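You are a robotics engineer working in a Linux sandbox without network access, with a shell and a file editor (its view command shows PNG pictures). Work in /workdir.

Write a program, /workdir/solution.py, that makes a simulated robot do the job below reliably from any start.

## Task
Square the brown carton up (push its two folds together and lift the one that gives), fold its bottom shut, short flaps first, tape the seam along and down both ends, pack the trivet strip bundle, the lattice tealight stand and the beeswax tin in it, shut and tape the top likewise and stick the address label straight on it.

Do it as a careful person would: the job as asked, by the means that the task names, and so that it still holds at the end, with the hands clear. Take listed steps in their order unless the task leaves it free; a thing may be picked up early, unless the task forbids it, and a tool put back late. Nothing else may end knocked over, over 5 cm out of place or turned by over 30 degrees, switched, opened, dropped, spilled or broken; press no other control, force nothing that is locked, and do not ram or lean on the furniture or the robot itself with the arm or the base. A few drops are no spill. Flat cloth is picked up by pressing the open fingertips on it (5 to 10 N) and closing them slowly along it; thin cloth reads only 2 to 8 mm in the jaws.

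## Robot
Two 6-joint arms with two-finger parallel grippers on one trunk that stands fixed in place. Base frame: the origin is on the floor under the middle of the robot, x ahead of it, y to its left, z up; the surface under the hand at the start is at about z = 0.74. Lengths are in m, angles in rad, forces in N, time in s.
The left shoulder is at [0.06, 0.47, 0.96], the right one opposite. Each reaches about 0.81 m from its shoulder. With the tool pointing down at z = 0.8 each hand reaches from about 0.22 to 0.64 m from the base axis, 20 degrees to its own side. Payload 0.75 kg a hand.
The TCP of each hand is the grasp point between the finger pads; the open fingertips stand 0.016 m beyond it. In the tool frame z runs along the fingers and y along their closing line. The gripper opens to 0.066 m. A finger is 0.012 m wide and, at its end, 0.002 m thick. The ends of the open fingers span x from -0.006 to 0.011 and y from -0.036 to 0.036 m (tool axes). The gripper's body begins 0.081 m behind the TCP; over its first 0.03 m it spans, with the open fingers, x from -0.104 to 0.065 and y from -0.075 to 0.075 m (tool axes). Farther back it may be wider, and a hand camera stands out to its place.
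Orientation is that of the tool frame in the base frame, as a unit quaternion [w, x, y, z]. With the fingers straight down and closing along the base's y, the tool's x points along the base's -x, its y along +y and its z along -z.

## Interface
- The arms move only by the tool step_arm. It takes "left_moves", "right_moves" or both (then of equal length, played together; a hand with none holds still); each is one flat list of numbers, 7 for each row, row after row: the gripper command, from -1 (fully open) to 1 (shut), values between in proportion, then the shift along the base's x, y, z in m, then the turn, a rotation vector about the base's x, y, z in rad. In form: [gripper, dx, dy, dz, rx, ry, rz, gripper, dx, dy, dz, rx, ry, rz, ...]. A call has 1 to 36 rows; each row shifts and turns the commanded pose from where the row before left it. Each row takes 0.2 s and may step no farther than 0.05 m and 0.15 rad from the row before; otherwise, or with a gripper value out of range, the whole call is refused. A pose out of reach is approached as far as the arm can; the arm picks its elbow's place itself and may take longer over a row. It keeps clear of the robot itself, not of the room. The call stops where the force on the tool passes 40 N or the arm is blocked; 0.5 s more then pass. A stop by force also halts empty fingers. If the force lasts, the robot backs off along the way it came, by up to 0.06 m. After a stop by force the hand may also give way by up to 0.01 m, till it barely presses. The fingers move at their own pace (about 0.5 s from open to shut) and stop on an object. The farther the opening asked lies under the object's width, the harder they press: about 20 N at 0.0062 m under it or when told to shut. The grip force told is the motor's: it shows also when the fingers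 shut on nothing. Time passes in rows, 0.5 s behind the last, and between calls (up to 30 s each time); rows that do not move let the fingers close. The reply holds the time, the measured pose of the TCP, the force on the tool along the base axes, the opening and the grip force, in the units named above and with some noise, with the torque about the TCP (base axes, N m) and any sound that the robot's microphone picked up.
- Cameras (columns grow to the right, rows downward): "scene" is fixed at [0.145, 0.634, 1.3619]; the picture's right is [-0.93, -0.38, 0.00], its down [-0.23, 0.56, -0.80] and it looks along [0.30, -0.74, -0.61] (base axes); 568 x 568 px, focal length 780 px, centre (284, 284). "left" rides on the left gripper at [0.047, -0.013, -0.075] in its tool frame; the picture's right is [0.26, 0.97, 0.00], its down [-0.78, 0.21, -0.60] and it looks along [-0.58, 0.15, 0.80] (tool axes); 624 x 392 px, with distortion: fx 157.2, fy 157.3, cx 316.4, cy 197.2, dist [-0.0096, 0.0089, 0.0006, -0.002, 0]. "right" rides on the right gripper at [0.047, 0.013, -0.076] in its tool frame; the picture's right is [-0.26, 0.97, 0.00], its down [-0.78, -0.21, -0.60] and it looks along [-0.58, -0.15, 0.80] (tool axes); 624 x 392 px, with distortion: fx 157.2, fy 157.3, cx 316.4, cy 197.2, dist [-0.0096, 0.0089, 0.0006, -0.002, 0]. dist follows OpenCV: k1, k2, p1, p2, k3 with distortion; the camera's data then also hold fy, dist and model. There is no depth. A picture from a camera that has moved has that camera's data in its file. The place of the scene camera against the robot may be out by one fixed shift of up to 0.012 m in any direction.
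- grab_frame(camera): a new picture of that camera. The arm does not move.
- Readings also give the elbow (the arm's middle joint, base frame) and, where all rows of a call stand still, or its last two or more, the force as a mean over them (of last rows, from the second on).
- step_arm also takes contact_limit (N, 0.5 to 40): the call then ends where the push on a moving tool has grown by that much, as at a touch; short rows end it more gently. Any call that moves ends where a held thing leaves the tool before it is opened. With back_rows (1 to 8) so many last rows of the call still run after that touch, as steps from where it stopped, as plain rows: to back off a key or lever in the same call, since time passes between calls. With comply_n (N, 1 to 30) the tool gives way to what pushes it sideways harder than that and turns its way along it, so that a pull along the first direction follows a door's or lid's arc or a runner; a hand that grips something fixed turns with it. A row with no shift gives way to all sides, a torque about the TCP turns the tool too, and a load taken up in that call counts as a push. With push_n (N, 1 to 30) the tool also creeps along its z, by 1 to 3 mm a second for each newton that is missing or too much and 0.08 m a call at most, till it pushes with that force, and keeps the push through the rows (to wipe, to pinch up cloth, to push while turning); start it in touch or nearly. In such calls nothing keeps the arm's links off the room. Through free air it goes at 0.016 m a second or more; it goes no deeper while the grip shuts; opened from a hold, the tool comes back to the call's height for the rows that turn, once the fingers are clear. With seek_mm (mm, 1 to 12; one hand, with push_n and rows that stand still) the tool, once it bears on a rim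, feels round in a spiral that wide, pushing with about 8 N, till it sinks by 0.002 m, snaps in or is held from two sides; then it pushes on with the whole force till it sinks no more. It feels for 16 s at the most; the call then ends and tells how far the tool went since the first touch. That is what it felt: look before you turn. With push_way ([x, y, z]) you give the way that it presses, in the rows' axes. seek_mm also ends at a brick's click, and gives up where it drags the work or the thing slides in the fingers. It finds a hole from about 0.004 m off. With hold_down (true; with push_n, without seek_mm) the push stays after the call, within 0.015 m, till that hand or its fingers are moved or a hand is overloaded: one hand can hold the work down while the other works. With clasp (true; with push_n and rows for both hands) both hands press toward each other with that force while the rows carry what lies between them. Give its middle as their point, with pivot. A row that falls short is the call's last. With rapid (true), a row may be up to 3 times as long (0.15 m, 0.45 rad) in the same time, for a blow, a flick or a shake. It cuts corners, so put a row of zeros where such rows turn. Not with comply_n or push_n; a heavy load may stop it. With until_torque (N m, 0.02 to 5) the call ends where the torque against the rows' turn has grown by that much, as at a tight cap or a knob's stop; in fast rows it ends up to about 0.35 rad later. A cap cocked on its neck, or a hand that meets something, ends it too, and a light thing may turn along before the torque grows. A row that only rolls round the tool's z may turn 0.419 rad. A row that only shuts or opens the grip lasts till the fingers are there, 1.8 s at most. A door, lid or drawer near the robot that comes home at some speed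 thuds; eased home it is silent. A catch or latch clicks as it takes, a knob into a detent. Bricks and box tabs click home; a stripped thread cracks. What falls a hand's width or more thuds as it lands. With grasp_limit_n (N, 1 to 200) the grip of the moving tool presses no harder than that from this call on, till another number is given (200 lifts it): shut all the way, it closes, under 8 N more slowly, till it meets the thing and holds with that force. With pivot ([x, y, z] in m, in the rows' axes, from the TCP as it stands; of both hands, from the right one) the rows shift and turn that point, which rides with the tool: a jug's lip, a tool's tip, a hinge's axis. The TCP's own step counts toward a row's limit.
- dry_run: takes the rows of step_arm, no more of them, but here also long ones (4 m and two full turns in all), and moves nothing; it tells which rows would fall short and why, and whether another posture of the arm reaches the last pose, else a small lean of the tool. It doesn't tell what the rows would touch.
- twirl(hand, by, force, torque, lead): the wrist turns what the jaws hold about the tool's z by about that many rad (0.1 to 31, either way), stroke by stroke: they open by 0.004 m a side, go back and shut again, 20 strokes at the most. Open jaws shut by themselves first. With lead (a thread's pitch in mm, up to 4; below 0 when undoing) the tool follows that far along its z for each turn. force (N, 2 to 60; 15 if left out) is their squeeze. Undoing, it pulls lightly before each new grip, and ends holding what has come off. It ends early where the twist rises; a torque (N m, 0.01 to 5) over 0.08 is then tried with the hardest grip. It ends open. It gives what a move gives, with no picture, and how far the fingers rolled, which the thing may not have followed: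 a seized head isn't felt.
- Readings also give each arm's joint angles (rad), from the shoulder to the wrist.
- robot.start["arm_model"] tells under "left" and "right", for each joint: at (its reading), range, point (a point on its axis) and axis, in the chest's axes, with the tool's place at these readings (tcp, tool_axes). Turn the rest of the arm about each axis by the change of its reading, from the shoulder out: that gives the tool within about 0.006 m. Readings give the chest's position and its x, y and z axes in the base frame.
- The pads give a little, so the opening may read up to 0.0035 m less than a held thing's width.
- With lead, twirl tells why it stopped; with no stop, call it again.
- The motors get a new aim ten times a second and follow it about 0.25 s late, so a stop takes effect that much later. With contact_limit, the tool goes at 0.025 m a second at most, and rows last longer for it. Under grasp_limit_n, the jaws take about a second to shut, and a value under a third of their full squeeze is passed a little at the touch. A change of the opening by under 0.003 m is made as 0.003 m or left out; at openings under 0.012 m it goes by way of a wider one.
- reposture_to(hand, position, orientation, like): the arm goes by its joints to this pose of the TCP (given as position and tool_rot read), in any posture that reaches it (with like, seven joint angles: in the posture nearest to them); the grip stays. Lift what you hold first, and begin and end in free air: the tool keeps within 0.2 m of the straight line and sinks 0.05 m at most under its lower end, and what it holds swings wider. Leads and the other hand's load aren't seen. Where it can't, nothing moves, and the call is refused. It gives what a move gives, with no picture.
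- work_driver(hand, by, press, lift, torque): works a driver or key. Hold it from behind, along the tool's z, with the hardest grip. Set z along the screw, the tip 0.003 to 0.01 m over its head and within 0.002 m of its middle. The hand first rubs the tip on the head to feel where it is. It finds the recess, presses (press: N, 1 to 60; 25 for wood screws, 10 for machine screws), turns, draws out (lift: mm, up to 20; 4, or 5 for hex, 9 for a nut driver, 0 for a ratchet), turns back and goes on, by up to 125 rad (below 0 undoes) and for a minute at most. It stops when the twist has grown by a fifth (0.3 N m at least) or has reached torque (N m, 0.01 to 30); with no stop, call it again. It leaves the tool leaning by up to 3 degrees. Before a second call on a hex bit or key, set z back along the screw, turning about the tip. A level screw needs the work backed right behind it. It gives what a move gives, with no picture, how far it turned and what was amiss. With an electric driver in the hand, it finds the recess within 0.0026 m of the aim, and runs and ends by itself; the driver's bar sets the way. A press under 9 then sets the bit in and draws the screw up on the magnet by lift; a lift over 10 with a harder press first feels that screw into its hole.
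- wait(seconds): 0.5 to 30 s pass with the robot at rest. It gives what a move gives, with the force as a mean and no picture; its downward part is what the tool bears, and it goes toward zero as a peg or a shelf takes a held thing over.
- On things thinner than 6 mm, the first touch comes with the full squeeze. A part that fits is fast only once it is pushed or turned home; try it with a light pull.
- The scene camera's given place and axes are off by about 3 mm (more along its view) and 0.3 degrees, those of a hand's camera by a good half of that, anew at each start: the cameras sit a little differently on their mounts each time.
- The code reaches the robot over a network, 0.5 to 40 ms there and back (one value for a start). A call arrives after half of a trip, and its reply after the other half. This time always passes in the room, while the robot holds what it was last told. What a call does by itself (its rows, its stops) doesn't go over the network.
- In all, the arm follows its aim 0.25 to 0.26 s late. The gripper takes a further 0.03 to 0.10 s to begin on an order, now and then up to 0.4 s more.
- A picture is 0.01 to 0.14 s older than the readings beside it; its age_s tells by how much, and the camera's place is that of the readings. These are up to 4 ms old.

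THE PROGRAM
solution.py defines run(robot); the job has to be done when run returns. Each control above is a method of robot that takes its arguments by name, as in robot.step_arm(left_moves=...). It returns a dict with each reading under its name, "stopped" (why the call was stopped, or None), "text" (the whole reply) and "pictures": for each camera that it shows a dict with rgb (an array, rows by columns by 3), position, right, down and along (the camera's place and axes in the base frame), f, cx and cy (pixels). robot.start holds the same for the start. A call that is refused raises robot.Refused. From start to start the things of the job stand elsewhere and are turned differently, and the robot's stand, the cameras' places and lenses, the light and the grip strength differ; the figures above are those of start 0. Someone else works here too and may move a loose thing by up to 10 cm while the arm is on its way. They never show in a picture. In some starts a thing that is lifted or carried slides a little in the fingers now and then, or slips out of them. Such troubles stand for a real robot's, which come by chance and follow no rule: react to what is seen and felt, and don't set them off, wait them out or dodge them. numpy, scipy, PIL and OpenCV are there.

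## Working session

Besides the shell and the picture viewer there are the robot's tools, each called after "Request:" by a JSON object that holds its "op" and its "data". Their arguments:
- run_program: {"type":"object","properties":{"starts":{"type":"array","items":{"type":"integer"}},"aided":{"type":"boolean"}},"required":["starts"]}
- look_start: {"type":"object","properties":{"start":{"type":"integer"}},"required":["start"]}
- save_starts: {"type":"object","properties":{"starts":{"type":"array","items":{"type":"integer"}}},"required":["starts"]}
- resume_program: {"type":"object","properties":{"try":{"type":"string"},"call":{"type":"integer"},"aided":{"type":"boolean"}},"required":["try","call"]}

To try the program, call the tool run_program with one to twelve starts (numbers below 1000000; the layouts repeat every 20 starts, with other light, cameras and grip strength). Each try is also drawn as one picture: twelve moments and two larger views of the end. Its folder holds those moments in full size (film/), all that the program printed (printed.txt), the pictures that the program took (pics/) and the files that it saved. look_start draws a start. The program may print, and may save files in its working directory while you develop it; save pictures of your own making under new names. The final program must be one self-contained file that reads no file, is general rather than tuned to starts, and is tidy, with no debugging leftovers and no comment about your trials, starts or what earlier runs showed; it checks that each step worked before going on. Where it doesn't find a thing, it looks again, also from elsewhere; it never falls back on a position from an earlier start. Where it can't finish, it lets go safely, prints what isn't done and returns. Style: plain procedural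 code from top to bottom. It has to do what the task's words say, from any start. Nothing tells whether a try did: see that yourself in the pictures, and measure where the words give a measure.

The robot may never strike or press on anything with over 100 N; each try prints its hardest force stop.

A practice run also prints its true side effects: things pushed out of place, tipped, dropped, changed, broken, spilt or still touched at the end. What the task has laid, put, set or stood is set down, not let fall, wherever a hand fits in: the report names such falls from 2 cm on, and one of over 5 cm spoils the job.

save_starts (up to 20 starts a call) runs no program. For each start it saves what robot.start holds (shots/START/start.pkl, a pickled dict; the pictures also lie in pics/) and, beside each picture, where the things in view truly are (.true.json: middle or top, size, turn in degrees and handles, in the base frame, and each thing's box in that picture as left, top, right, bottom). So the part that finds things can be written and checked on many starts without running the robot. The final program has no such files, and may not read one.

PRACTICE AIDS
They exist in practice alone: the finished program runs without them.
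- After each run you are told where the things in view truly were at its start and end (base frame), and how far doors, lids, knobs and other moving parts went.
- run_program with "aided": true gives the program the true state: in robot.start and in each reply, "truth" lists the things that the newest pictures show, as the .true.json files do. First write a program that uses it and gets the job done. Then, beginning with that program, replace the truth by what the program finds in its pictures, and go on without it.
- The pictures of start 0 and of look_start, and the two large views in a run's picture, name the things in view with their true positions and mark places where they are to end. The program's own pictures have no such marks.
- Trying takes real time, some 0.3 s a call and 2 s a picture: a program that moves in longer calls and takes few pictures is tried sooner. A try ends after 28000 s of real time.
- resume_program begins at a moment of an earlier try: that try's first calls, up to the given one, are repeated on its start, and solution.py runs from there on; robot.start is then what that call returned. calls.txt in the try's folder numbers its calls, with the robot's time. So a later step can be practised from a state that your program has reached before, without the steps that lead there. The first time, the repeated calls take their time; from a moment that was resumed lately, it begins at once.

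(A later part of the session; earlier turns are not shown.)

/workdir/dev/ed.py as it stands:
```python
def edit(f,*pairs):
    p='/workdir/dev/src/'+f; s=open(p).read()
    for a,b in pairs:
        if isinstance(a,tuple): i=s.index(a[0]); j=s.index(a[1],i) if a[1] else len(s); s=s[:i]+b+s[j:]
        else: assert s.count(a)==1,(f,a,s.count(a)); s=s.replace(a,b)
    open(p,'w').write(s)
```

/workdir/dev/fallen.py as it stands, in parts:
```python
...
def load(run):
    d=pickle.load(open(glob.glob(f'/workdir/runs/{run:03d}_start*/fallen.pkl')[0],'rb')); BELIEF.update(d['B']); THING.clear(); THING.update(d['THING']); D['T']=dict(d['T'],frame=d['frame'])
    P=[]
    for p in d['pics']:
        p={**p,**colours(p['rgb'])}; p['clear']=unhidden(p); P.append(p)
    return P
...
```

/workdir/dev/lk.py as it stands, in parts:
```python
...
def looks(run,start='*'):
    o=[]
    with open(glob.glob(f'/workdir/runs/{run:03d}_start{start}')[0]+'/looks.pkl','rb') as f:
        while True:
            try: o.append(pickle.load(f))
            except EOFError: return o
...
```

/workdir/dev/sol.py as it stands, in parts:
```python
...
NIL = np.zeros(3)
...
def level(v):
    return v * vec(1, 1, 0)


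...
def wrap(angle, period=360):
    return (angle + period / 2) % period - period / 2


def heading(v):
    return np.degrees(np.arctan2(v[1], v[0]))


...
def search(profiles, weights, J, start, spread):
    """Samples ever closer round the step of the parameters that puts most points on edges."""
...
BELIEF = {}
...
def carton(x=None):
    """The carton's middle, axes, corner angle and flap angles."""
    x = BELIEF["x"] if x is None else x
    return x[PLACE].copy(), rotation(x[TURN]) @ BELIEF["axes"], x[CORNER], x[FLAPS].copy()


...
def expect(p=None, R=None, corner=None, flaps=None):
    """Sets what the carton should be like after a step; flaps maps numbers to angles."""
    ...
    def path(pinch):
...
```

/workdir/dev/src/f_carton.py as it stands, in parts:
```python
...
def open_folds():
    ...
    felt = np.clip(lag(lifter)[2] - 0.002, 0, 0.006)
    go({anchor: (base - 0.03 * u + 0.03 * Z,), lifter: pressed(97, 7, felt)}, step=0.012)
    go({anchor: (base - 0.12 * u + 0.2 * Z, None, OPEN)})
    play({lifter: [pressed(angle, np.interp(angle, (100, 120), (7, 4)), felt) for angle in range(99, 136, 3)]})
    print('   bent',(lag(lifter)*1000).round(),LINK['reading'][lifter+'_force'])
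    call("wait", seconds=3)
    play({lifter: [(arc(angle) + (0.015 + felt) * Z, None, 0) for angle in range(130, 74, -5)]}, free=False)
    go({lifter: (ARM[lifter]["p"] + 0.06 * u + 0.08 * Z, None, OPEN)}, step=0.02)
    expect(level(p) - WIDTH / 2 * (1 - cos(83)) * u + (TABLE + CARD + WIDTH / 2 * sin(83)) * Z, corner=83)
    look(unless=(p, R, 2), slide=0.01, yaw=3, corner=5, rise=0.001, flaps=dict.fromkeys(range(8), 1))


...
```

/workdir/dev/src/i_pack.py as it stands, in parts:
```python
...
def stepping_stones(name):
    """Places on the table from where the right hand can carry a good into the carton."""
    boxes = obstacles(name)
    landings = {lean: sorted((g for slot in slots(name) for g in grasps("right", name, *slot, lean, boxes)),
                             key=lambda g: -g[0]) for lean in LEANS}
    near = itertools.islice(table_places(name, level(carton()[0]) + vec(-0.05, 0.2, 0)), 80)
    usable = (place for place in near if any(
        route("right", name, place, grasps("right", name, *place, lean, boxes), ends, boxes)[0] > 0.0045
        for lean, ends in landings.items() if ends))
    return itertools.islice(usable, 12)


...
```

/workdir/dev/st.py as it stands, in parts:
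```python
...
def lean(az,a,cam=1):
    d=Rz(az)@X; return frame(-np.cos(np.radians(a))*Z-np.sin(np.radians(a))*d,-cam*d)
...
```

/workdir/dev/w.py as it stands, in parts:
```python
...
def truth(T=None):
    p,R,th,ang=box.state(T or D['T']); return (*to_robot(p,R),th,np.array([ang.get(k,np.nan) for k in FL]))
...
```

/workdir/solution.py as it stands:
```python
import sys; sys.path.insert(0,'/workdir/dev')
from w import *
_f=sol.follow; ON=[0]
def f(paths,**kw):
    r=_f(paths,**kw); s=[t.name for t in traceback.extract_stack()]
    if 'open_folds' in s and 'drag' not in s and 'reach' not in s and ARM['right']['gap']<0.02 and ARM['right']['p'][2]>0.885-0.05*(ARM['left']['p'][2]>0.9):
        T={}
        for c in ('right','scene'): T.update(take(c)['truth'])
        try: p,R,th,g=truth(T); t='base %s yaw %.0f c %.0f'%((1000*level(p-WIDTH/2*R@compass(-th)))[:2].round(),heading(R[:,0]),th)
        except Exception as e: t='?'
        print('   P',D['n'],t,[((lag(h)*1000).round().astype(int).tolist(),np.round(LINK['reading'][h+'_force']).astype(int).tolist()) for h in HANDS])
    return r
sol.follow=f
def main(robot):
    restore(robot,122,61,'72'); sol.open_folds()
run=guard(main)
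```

Request:
{"op": "resume_program", "data": {"try": "122_start72", "call": 61, "aided": true}}

```text
start 72: the program ran to its end; ended at 178 s after 48 calls; force stops 0; side effects: none; picture: runs/129_start72/film.png
truly, at the start (base frame, m): brown carton middle [0.364, -0.141, 0.742], turned -100.0 degrees; trivet strip bundle middle [0.266, 0.237, 0.749], turned 9.0 degrees; brown carton inside top [0.321, -0.134, 0.813], turned -100.0 degrees; lattice tealight stand middle [0.446, 0.078, 0.76], turned -22.0 degrees; beeswax tin middle [0.318, 0.063, 0.75], turned 94.0 degrees; address label middle [0.44, 0.2, 0.815], turned -90.0 degrees; brown carton left wall middle [0.37, -0.107, 0.748], turned to 2.0 degrees (shut 90.0, open 0.0); brown carton left bottom flap middle [0.289, -0.092, 0.748], turned to 0.0 degrees (shut 90.0, open 0.0); brown carton front bottom flap middle [0.279, -0.126, 0.742], turned to 0.0 degrees (shut 90.0, open 0.0); brown carton left top flap middle [0.452, -0.121, 0.748], turned to 0.0 degrees (shut 90.0, open 0.0); brown carton front top flap middle [0.45, -0.156, 0.742], turned to 0.0 degrees (shut 90.0, open 0.0); brown carton back wall middle [0.341, -0.279, 0.751], turned to 178.0 degrees (shut 90.0, open 0.0); brown carton back bottom flap middle [0.256, -0.264, 0.751], turned to 0.0 degrees (shut 90.0, open 0.0); label feeder middle [0.466, 0.2, 0.777], turned -90.0 degrees; brown carton back top flap middle [0.426, -0.294, 0.751], turned to 0.0 degrees (shut 90.0, open 0.0); leaflet middle [0.654, -0.17, 0.873], turned -90.0 degrees
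truly, at the end (base frame, m): brown carton middle [0.348, -0.098, 0.742], turned -100.0 degrees; trivet strip bundle middle [0.266, 0.237, 0.749], turned 9.0 degrees; lattice tealight stand middle [0.446, 0.078, 0.76], turned -22.0 degrees; beeswax tin middle [0.3, 0.089, 0.75], turned 63.0 degrees; address label middle [0.44, 0.2, 0.815], turned -90.0 degrees; brown carton left wall middle [0.365, 0.004, 0.814], turned to 87.7 degrees (shut 90.0, open 0.0); brown carton left top flap middle [0.447, -0.009, 0.814], turned to 0.0 degrees (shut 90.0, open 0.0); brown carton left bottom flap middle [0.284, 0.018, 0.814], turned to 0.0 degrees (shut 90.0, open 0.0); brown carton right wall middle [0.329, -0.206, 0.814], turned to 87.7 degrees (shut 90.0, open 0.0); label feeder middle [0.466, 0.2, 0.777], turned -90.0 degrees; brown carton back wall middle [0.347, -0.104, 0.885], turned to 92.3 degrees (shut 90.0, open 0.0); brown carton right bottom flap middle [0.248, -0.192, 0.813], turned to -0.0 degrees (shut 90.0, open 0.0); brown carton right top flap middle [0.41, -0.22, 0.813], turned to -0.0 degrees (shut 90.0, open 0.0); brown carton back top flap middle [0.432, -0.118, 0.885], turned to 0.0 degrees (shut 90.0, open 0.0); brown carton back bottom flap middle [0.262, -0.089, 0.885], turned to 0.0 degrees (shut 90.0, open 0.0); red tape gun middle [0.369, -0.506, 0.769], turned 10.0 degrees
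truly, parts that move: brown carton left wall turns from 90 (shut) to 0 (open) degrees: 2 at the start, 2 to 135 on the way, 87.7 at the end; brown carton left bottom flap turns from 90 (shut) to 0 (open) degrees: 0 at the start, 0 to 0 on the way, 0 at the end; brown carton front bottom flap turns from 90 (shut) to 0 (open) degrees: 0 at the start, 0 to 0.1 on the way, 0.1 at the end; brown carton left top flap turns from 90 (shut) to 0 (open) degrees: 0 at the start, 0 to 0 on the way, 0 at the end; brown carton front top flap turns from 90 (shut) to 0 (open) degrees: 0 at the start, 0 to 0 on the way, 0 at the end; brown carton back wall turns from 90 (shut) to 0 (open) degrees: 178 at the start, 45 to 178 on the way, 92.3 at the end; brown carton back bottom flap turns from 90 (shut) to 0 (open) degrees: 0 at the start, 0 to 0 on the way, 0 at the end; brown carton back top flap turns from 90 (shut) to 0 (open) degrees: 0 at the start, 0 to 0 on the way, 0 at the end
```

```bash
cd /workdir; grep -v "^\.$" runs/129_start72/printed.txt | cut -c1-170 | tail -22
```

```text
   height [('left', np.float64(0.3), np.float64(0.7398), 8.0), ('right', np.float64(3.9), np.float64(0.7398), 3.1)]
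   height [('left', np.float64(0.2), np.float64(0.7398), 8.5), ('right', np.float64(6.6), np.float64(0.7398), -0.4)]
   fold 10 [('left', np.float64(0.3), np.float64(-2.4)), ('right', np.float64(6.1), np.float64(-0.3))]
   fold 14 [('left', np.float64(1.2), np.float64(-1.1)), ('right', np.float64(19.6), np.float64(-0.4))]
   arc 12 [('left', array([-0., -0.,  0.])), ('right', array([-0., -0., -0.]))]
   arc 20 [('left', array([ 0., -0.,  0.])), ('right', array([ 0., -0., -1.]))]
   arc 35 [('left', array([ 1.,  0., -1.])), ('right', array([3., 0., 0.]))]
   arc 50 [('left', array([ 2.,  1., -1.])), ('right', array([4., 1., 1.]))]
   arc 65 [('left', array([ 2.,  1., -1.])), ('right', array([4., 3., 2.]))]
   P 87 base [ 339. -128.] yaw -99 c 85 [([2, 1, -1], [-1, 5, 5]), ([4, 6, 1], [-5, -6, 6])]
   arc 80 [('left', array([ 2.,  1., -1.])), ('right', array([4., 6., 1.]))]
   P 90 base [ 338. -128.] yaw -99 c 84 [([2, 1, -1], [-2, 4, 5]), ([3, 5, -1], [2, 0, 11])]
   P 93 base [ 338. -128.] yaw -99 c 89 [([2, 1, -1], [-1, 6, 4]), ([2, 0, -1], [-8, -10, 13])]
   seat [ 2.  0. -1.] [-7.5, -10.2, 12.6]
   P 96 base [ 338. -128.] yaw -99 c 100 [([0, -1, -2], [6, -7, -5]), ([1, 4, -2], [-3, -4, 8])]
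   P 99 base [ 338. -128.] yaw -99 c 100 [([2, 0, -2], [-1, 0, -4]), ([1, 4, -2], [-2, -4, 7])]
   P 102 base [ 340. -123.] yaw -99 c 135 [([2, 0, 0], [1, -1, -4]), ([-1, 3, 0], [-6, -10, 16])]
   bent [-1.  3.  0.] [-5.5, -10.1, 16.1]
   P 106 base [345. -97.] yaw -100 c 88 [([3, -1, 2], [2, -1, -3]), ([1, 4, -1], [6, 2, -2])]
open_folds n=109 (0.343 -0.100 0.813) yaw -100 c 88 f 0 -0 -0 -1 -1 2 -1 0 | err -2 0 -1 a 0.8 c -0
MARK open_folds call 109 t 178.0
                                                                                                                                                                          
```

```bash
cd /workdir; cat > /tmp/q.py <<'E'
import sys,glob,pickle; sys.path.insert(0,'/workdir/dev')
from w import *
for d in sorted(glob.glob('/workdir/runs/*/looks.pkl'))[-45:]:
    try:
        L=[]
        with open(d,'rb') as f:
            while True:
                try: l=pickle.load(f)
                except EOFError: break
                if l['tag']=='open_folds' and 'unless' in l['kw']: L.append(l); break
        for l in L:
            BELIEF.update(l['B']); p,R,c,f=carton(); l['T']['frame']=l['frame'] or (np.eye(3),NIL); q,Q,th,g=truth(l['T'])
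            print(d.split('/')[3],((q-p)*1000).round()[:2],round(wrap(heading(Q[:,0])-heading(R[:,0]))),round(th),end=' | ')
    except Exception as e: pass
E
python3 /tmp/q.py
```

```text
087_start47 [13. 19.] -3 88 | 087_start50 [2. 1.] 2 88 | 089_start25 [-9. 18.] 0 87 | 089_start35 [ 2. 21.] 0 88 | 089_start44 [-3. 17.] -1 88 | 089_start46 [-14.  18.] -3 88 | 089_start47 [12. 19.] -2 87 | 091_start25 [-11.  17.] -1 87 | 091_start44 [ 0. 18.] -1 88 | 091_start47 [ 8. 17.] -2 88 | 091_start49 [ 6. 26.] -2 87 | 091_start50 [  1. -17.] -1 88 | 098_start25 [-9. 17.] 0 87 | 098_start35 [ 1. 22.] -1 88 | 098_start48 [ 4. 29.] 0 87 | 098_start49 [ 5. 20.] -3 87 | 098_start51 [ 6. 22.] -1 88 | 098_start52 [ 4. 13.] 3 88 | 106_start54 [-5. 17.] 0 88 | 106_start55 [ 1. 17.] -1 87 | 106_start56 [ 3. 31.] 2 87 | 110_start64 [-4. 12.] 0 88 | 112_start55 [ 0. 21.] 0 88 | 112_start65 [-7. 18.] 0 87 | 120_start66 [-9. 24.] -3 87 | 120_start69 [ 3. 18.] -1 87 | 122_start72 [19. 82.] -1 50 | 123_start72 [35. 59.] -19 87 | 124_start72 [5. 8.] 2 88 | 125_start56 [10. -0.] 1 88 | 125_start65 [  -5. -121.] -1 90 | 125_start72 [ 6. -7.] 5 88 | 129_start72 [10. 35.] 1 88 | 
```

```bash
cd /workdir; cat dev/dsum; cat dev/dry; grep -n "TABLE_TOP" dev/src/*.py | head -3; grep -n "^DECK" dev/src/*.py; tail -40 dev/dry.py; nproc
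```

```text
#!/bin/bash
export OMP_NUM_THREADS=1 OPENBLAS_NUM_THREADS=1; cd /workdir
A=""; B=""; k=0; for n in ${@:-$(seq 0 19)}; do if [ $((k%2)) = 0 ]; then A="$A $n"; else B="$B $n"; fi; k=$((k+1)); done
(python3 dev/dall.py $A > /tmp/a1.txt &  python3 dev/dall.py $B > /tmp/a2.txt; wait); cat /tmp/a1.txt /tmp/a2.txt | sort -n | python3 -c "
import sys,re
for l in sys.stdin:
    P=l.split('|'); o=P[0].strip()
    for p in P[1:]:
        m=re.match(r'(\w+) room (\S+?)([lr]) lim (\S+) r (\S+) hh (\S+) body (\S+)(.*)',p)
        if m[1] in('room','fill'): o+=' '+m[1]+'['+' '.join(re.findall(r'[lr]:[a-z]{3}',p))+']'
        if 'FAIL' in p or float(m[2])<(-4 if m[1] in('top','tape2') else -1 if m[1]=='open' else 2) or float(m[4])<-0.01 or float(m[6])<10: o+='\n     '+re.sub(r'[lr]:[a-z]{3}\S+ \S+ lean\d+','',p.strip())[:230]
    print(o)
"
#!/bin/bash
cd /tmp && python3 -c "
import sys; sys.path.insert(0,'/workdir')
import solution; solution.run(None)" | cut -c1-${1:-170}
dev/src/d_find.py:85:TABLE_TOP = vec(0.44, -0.22, 0), 0.34, 0.68
dev/src/d_find.py:110:def locate(kind, pictures, area=TABLE_TOP, taken=None):
dev/src/e_carry.py:174:    areas = [(near, 0.16, 0.16)] * 2 + [TABLE_TOP] * 3
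dev/src/c_vision.py:101:DECK = vec(0, 0, 0.815), np.eye(3), vec(0.175, 0.6, 0.02)
        r=dict(stopped=None,text='',time_s=s.t)
        for h in HANDS:
            p,R=forward(h,s.q[h]); r.update({h+'_position':p,h+'_tool_rot':np.roll(Rotation.from_matrix(R).as_quat(),1),h+'_joint angles':np.insert(s.q[h]*JOINT_SIGN[h],2,0),h+'_finger_gap':s.g[h],h+'_force':NIL})
        return r
    def step_arm(s,**k):
        wh='/'.join('%s:%d'%(f.name,f.lineno) for f in traceback.extract_stack() if f.filename.endswith('sol.py') and f.name not in ('call','send','follow','play','go','shift','swing','travel'))[-40:]
        s.t+=0.5+0.2*max(len(k.get(h+'_moves',[]))//7 for h in HANDS)
        for rows in zip(*[[(h,r) for r in np.reshape(k[h+'_moves'],(-1,7))] for h in HANDS if h+'_moves' in k]):
            for h,r in rows:
                s.c[h]=s.c[h][0]+r[1:4],rotation(r[4:])@s.c[h][1]; q=inverse(h,*s.c[h],s.q[h]); s.g[h]=0.045 if k.get('grasp_limit_n',s.lim)<100 else (1-r[0])/2*OPEN
                if q is not None: s.q[h]=q
                if BELIEF.get('x') is not None and THING:
                    a=hand_room(*forward(h,s.q[h]),obstacles('carton',*D.get('ignore',())),HP)
                    if h=='right' and GUN and D.get('gunroom',1): a=min(a,clearance(GP(s),obstacles('carton','gun')))
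                    s.log.append((wh,h,a,min(*(s.q[h]-LOWEST),*(HIGHEST-s.q[h])),np.linalg.norm(chain(h,s.q[h])[2][4]-SHOULDER[h]),hpair(s),hand_room(*forward(h,s.q[h]),carton_boxes(*carton()),HB)))
        s.lim=k.get('grasp_limit_n',s.lim); return s.reply()
    def reposture_to(s,hand,position,orientation,like):
        s.q[hand]=np.delete(like,2)*JOINT_SIGN[hand]; s.c[hand]=forward(hand,s.q[hand]); return s.reply()
    def wait(s,seconds): s.t+=seconds; return s.reply()
HP=outline(hand_boxes(0.05)); HB=outline(hand_boxes(0.0)[8:])
def GP(s):
    p,R=forward('right',s.q['right']); q,Q=in_hand(GUN['state']); return (GO@Q.T+q)@R.T+p
GO=outline(GUN_BOXES)[::3]
def hpair(s):
    p,R=forward('left',s.q['left']); return clearance(HP@R.T+p,as_boxes(moved(hand_boxes(s.g['right']),*forward('right',s.q['right']))))
L=pickle.load(open('/workdir/dev/layouts.pkl','rb'))
def setup(n):
    D['dry']=1; sol.SAG=np.zeros(6); sol.FRICTION=np.zeros(6); sol.STIFFNESS=vec(80,160,160,50,80,20)*1e4; r=Fake(n); THING.clear(); begin(r)
    travel({h:vec(*HOME[h],0,1.5,0) for h in HANDS}); THING.update(L[n][0]); SITE['gun']=THING['gun']; expect(*L[n][1:],2); sol.print=lambda *a,**k:0
    sol.missing_tape=lambda:0; sol.take=lambda c:None; sol.fit_carton=lambda *p:1; sol.fit_label=lambda *a:NIL; GUN.clear(); sol.locate=lambda name,*a,**k:(2,*THING[name])
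    return r
def stages(n,steps):
    r=setup(n); o='%2d'%n; t=time.time()
    for name,f in steps:
        r.log=[]
        try: x=f()
        except Exception as e: o+=' %s FAIL %s %s'%(name,e,[(t.name,t.lineno) for t in traceback.extract_tb(e.__traceback__)][2:4]); break
        if r.log: v=np.array([l[2:] for l in r.log]); o+=' |%s room %.0f%s lim %.2f r %.2f hh %.0f body %.0f'%(name,v[:,0].min()*1000,r.log[v[:,0].argmin()][1][0],v[:,1].min(),v[:,2].max(),v[:,3].min()*1000,v[:,4].min()*1000)+(' @'+r.log[v[:,0].argmin()][0] if v[:,0].min()<D.get('warn',0.012) else '')
        if isinstance(x,str): o+=' '+x
    print(o,'(%.0fs)'%(time.time()-t))
2
```

```bash
cd /workdir; cat dev/dall.py | cut -c1-260; python3 - <<'E'
import sys; sys.path.insert(0,'/workdir/dev')
from ed import edit
edit('f_carton.py',('''    expect(level(p) - WIDTH / 2 * (1 - cos(83)) * u + (TABLE + CARD + WIDTH / 2 * sin(83)) * Z, corner=83)''',
'''    expect(level(p) - (WIDTH / 2 + 0.01) * u + (TABLE + CARD + WIDTH / 2) * Z, corner=86)'''))
E
dev/final; dev/dsum > /tmp/before.txt; cat /tmp/before.txt | cut -c1-200; cat /tmp/a1.txt /tmp/a2.txt | sort -n | grep -o "^ *[0-9]*\|[lr]:[a-z]\{3\}\S* \S* lean[0-9]*" | tr '\n' ' ' | cut -c1-1500
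```

```text
"""whole job on the fake robot"""
import sys; sys.path.insert(0,'/workdir/dev')
from dry import *
D['warn']=0.003
notes=[]
_pp=sol.pick_and_put
def pp(hand,n,path,target):
    D['ignore']=(n,); B=obstacles(n)
    notes.append('%s:%s(%.2f,%.2f) %d/%d lean%d'%(hand[0],n[:3],*path[-1][0][:2],hand_room(*path[1],B)*1000,hand_room(*path[-1],B,hand_points(GOODS[n][1]+0.008))*1000,np.degrees(np.arccos(-path[1][1][2,2])))); return _pp(hand,n,path,target)
sol.pick_and_put=pp
def wrapn(f,ign=()):
    def g():
        notes.clear(); D['ignore']=ign; f(); return ' '.join(notes)
    return g
def unpack():
    for g in GOODS: THING.pop(g)
def shut():
    sol.print=lambda *a,**k:0
sol.insist=lambda step,*a,**k:step(*a)
ALL=dict(room=wrapn(lambda:make_room(plan_site())),open=wrapn(open_folds),stand=wrapn(lambda:roll_over(onto_flaps,-Z)),bottom=wrapn(sol.fold_bottom),tape=wrapn(sol.tape_seam,('gun',)),over=wrapn(sol.turn_over),fill=wrapn(sol.fill),up=unpack,top=wrapn(sol.fold_
if __name__=='__main__':
    for n in map(int,sys.argv[1:]): stages(n,list(ALL.items()))
0 room[l:sta] fill[l:tri r:tri r:tin l:sta r:sta]
1 fill[l:tri r:tri r:tin r:sta]
     fill room -3r lim 0.18 r 0.59 hh 25 body 3 @fill:2481/unsplay:2226    
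2 fill[l:tri r:tri r:tin l:sta r:sta]
3 room[r:sta] fill[l:tri r:tri r:tin l:sta r:sta]
4 room[l:tri r:sta] fill[l:tri r:tri l:tin r:tin l:sta r:sta]
5 room[l:tri] fill[l:tri r:tri l:tin r:tin l:sta r:sta]
6 room[l:tin r:sta] fill[l:tri r:tri r:tin l:sta r:sta]
7 room[l:tri r:sta]
     stand room -3l lim 0.03 r 0.47 hh 200 body 77 @roll_over:1709
     over room -4l lim 0.00 r 0.46 hh 200 body 79 @turn_over:2472/roll_over:1697 fill[l:tri r:tri r:tin l:sta r:sta]
8 room[l:tri r:sta] fill[r:tin l:tri r:tri l:sta r:sta]
9 room[l:sta] fill[l:tri r:tri r:tin l:sta r:sta]
10 room[l:sta l:tri] fill[l:tri r:tri l:tin r:tin l:sta r:sta]
11 room[l:tri r:tin l:sta] fill[l:tri r:tri r:tin l:sta r:sta]
12 room[l:tin] fill[l:tri r:tri r:tin l:sta r:sta]
13 room[l:tri] fill[l:tri r:tri l:tin r:tin l:sta r:sta]
14 room[l:tin r:sta] fill[l:tri r:tri r:tin l:sta r:sta]
15 room[l:sta l:tin] fill[l:tri r:tri l:tin r:tin l:sta r:sta]
16 room[l:tri r:sta l:tin] fill[l:tri r:tri r:tin l:sta r:sta]
17 room[l:tri l:sta r:tin] fill[l:tri r:tri r:tin l:sta r:sta]
18 room[l:tin l:sta] fill[l:tri r:tri l:tin r:tin l:sta r:sta]
19 room[r:sta] fill[l:tri r:tri r:tin l:sta r:sta]
 0 l:sta(0.42,0.05) 49/37 lean0 l:tri(0.30,0.03) 31/15 lean0 r:tri(0.34,-0.19) 15/7 lean0 r:tin(0.28,-0.13) 12/11 lean19 l:sta(0.26,0.03) 34/26 lean0 r:sta(0.28,-0.20) 16/11 lean9  1 l:tri(0.30,0.09) 26/22 lean0 r:tri(0.34,-0.19) 13/5 lean19 r:tin(0.28,-0.13) 19/11 lean19 r:sta(0.28,-0.20) 6/11 lean19  2 l:tri(0.40,0.06) 17/21 lean0 r:tri(0.34,-0.19) 12/5 lean19 r:tin(0.28,-0.13) 47/11 lean19 l:sta(0.26,0.03) 39/20 lean19 r:sta(0.28,-0.20) 21/11 lean9  3 r:sta(0.48,0.04) 13/24 lean29 l:tri(0.32,0.07) 25/22 lean0 r:tri(0.34,-0.19) 13/5 lean19 r:tin(0.28,-0.13) 13/7 lean9 l:sta(0.28,0.03) 32/28 lean9 r:sta(0.29,-0.20) 28/15 lean9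  4 l:tri(0.48,0.01) 76/25 lean19 r:sta(0.50,0.09) 26/8 lean39 l:tri(0.26,0.04) -1/11 lean9 r:tri(0.34,-0.19) 13/7 lean0 l:tin(0.26,0.03) 90/28 lean0 r:tin(0.28,-0.13) 20/7 lean9 l:sta(0.26,0.04) 18/26 lean0 r:sta(0.29,-0.20) 23/15 lean9  5 l:tri(0.40,0.15) 0/17 lean0 l:tri(0.26,0.03) 11/13 lean0 r:tri(0.34,-0.19) 13/7 lean0 l:tin(0.26,0.03) 68/27 lean0 r:tin(0.28,-0.13) 19/7 lean9 l:sta(0.26,0.03) 24/22 lean9 r:sta(0.29,-0.20) 22/15 lean9  6 l:tin(0.30,0.10) 38/18 lean0 r:sta(0.52,0.00) 45/66 lean29 l:tri(0.34,0.04) 5/14 lean9 r:tri(0.34,-0.19) 11/7 lean0 r:tin(0.28,-0.13) 50/11 lean19 l:sta(0.26,0.02) 18/18 lean19 r:sta(0.29,-0.20) 10/11 lean9  7 l:tri(0.30,0.19) 28/31 lean9 r:sta(0.48,0.00) 20/31 lean39 l:tri(0.30,0.01) 27/18 lean9 r:tri(0.34,-0.20) 8/7 lean0 r:tin(0.28,-0.14) 31/11 lean19 l:sta(0.26,0.03) 10/21 lean19 r:sta(0.28,-0.21) 22/11 lean9  
```

```bash
cd /workdir; cat /tmp/a1.txt /tmp/a2.txt | sort -n > /tmp/b_full.txt; python3 - <<'E'
import sys; sys.path.insert(0,'/workdir/dev')
from ed import edit
edit('i_pack.py',('''level(carton()[0]) + vec(-0.05, 0.2, 0)), 80)''','''level(carton()[0]) + vec(0.01, 0.19, 0)), 200)'''))
E
dev/final; dev/dsum > /tmp/after.txt; diff /tmp/before.txt /tmp/after.txt; cat /tmp/a1.txt /tmp/a2.txt | sort -n > /tmp/a_full.txt; cat > /tmp/q.py <<'E'
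import re,sys,numpy as np
for f in ('/tmp/b_full.txt','/tmp/a_full.txt'):
    X=[];Rm=[];Le=[];T=[]
    for l in open(f):
        p=[q for q in l.split('|') if q.startswith('fill')][0]
        for m in re.finditer(r'([lr]):(\w+)\((\S+),(\S+)\) (\S+)/(\S+) lean(\d+)',p):
            if m[1]=='l': X.append(float(m[3]))
            else: Rm.append((int(m[5]),int(m[6]))); Le.append(int(m[7]))
        T.append(int(re.search(r'\((\d+)s\)',l)[1]))
    print(np.unique(X,return_counts=True),np.percentile(Rm,[0,10,50],axis=0).T.tolist(),np.unique(Le,return_counts=True),max(T),np.mean(T))
E
python3 /tmp/q.py
```

```text
(array([0.26, 0.28, 0.3 , 0.32, 0.34, 0.36, 0.4 ]), array([29,  5,  3,  3,  2,  2,  1])) [[5.0, 10.0, 18.0], [5.0, 5.0, 11.0]] (array([ 0,  9, 19]), array([11, 25, 24])) 25 21.05
(array([0.26, 0.28, 0.3 , 0.32, 0.34, 0.36, 0.4 ]), array([ 1,  1,  1, 34,  3,  4,  1])) [[5.0, 8.0, 16.0], [5.0, 5.0, 8.0]] (array([ 0,  9, 19]), array([16, 11, 33])) 28 24.35
```

```bash
cd /workdir; cat > /tmp/q.py <<'E'
import re,sys,numpy as np
for f in ('/tmp/b_full.txt','/tmp/a_full.txt'):
    G={}
    for l in open(f):
        p=[q for q in l.split('|') if q.startswith('fill')][0]
        for m in re.finditer(r'r:(\w+)\((\S+),(\S+)\) (\S+)/(\S+) lean(\d+)',p): G.setdefault(m[1],[]).append('%s/%s:%s'%(m[4],m[5],m[6]))
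    for k,v in G.items(): print(k,' '.join(v))
E
python3 /tmp/q.py
```

```text
tri 15/7:0 13/5:19 12/5:19 13/5:19 13/7:0 13/7:0 11/7:0 8/7:0 21/7:0 10/5:19 13/7:0 20/5:19 10/5:19 31/7:0 13/7:0 23/7:0 18/5:19 8/5:19 31/7:0 18/5:19
tin 12/11:19 19/11:19 47/11:19 13/7:9 20/7:9 19/7:9 50/11:19 31/11:19 27/11:19 35/11:19 10/11:19 11/11:19 20/11:19 21/7:9 25/11:19 11/11:19 9/11:19 5/7:9 19/7:9 18/11:19
sta 16/11:9 6/11:19 21/11:9 28/15:9 23/15:9 22/15:9 10/11:9 22/11:9 12/11:9 13/11:9 10/11:9 26/11:9 19/11:9 24/15:9 15/11:9 14/11:9 13/11:9 21/15:9 22/15:9 21/11:9
tri 7/5:19 10/5:19 12/5:19 28/5:19 16/5:19 17/7:0 11/7:0 6/7:0 13/7:0 10/5:19 16/7:0 24/5:19 10/5:19 20/5:19 21/7:0 18/7:0 18/5:19 8/5:19 18/5:19 18/5:19
tin 12/11:19 19/11:19 47/11:19 13/7:9 19/11:19 18/11:19 50/11:19 31/11:19 27/11:19 35/11:19 24/11:19 11/11:19 20/11:19 20/11:19 25/11:19 21/11:19 9/11:19 5/7:9 9/11:19 18/11:19
sta 14/11:9 6/11:19 16/11:9 15/8:0 18/11:9 8/8:0 16/8:0 11/8:0 18/8:0 14/8:0 10/11:9 15/8:0 15/11:9 10/8:0 13/11:9 10/11:9 9/11:19 17/15:9 8/8:0 19/11:9
```

```bash
cd /workdir; python3 - <<'E'
import sys; sys.path.insert(0,'/workdir/dev')
from ed import edit
edit('i_pack.py',('''level(carton()[0]) + vec(0.01, 0.19, 0)), 200)''','''level(carton()[0]) + 0.205 * Y), 200)'''))
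E
dev/final; dev/dsum > /tmp/after.txt; diff /tmp/before.txt /tmp/after.txt; cat /tmp/a1.txt /tmp/a2.txt | sort -n > /tmp/a_full.txt; python3 /tmp/q.py | tail -3; grep -o "l:[a-z]*(0\.[0-9]*" <(cut -d'|' -f8 /tmp/a_full.txt) | sort | uniq -c | tr '\n' ' '
```

```text
tri 7/5:19 10/5:19 12/5:19 13/5:19 16/5:19 17/7:0 11/7:0 6/7:0 28/5:19 10/5:19 30/5:19 24/5:19 10/5:19 20/5:19 21/7:0 4/5:19 18/5:19 8/5:19 18/5:19 18/5:19
tin 12/11:19 19/11:19 47/11:19 13/7:9 19/11:19 18/11:19 50/11:19 31/11:19 27/11:19 35/11:19 30/11:19 11/11:19 20/11:19 20/11:19 25/11:19 30/11:19 9/11:19 5/7:9 18/11:19 18/11:19
sta 14/11:9 6/11:19 19/11:9 30/15:9 18/11:9 17/11:9 25/11:9 20/11:9 27/11:9 22/11:9 30/11:9 24/11:9 15/11:9 19/11:9 13/11:9 31/11:9 28/11:9 17/15:9 17/11:9 19/11:9
      1 l:sta(0.30      17 l:sta(0.32       1 l:tin(0.30       5 l:tin(0.32       1 l:tri(0.26       1 l:tri(0.28       2 l:tri(0.30       8 l:tri(0.32       3 l:tri(0.34       3 l:tri(0.36 
```

```bash
cd /workdir; dev/final; cp dev/final.py solution.py; wc solution.py; python3 -c "import ast;ast.parse(open('solution.py').read())"
```

```text
  2485  14773 112347 solution.py
```

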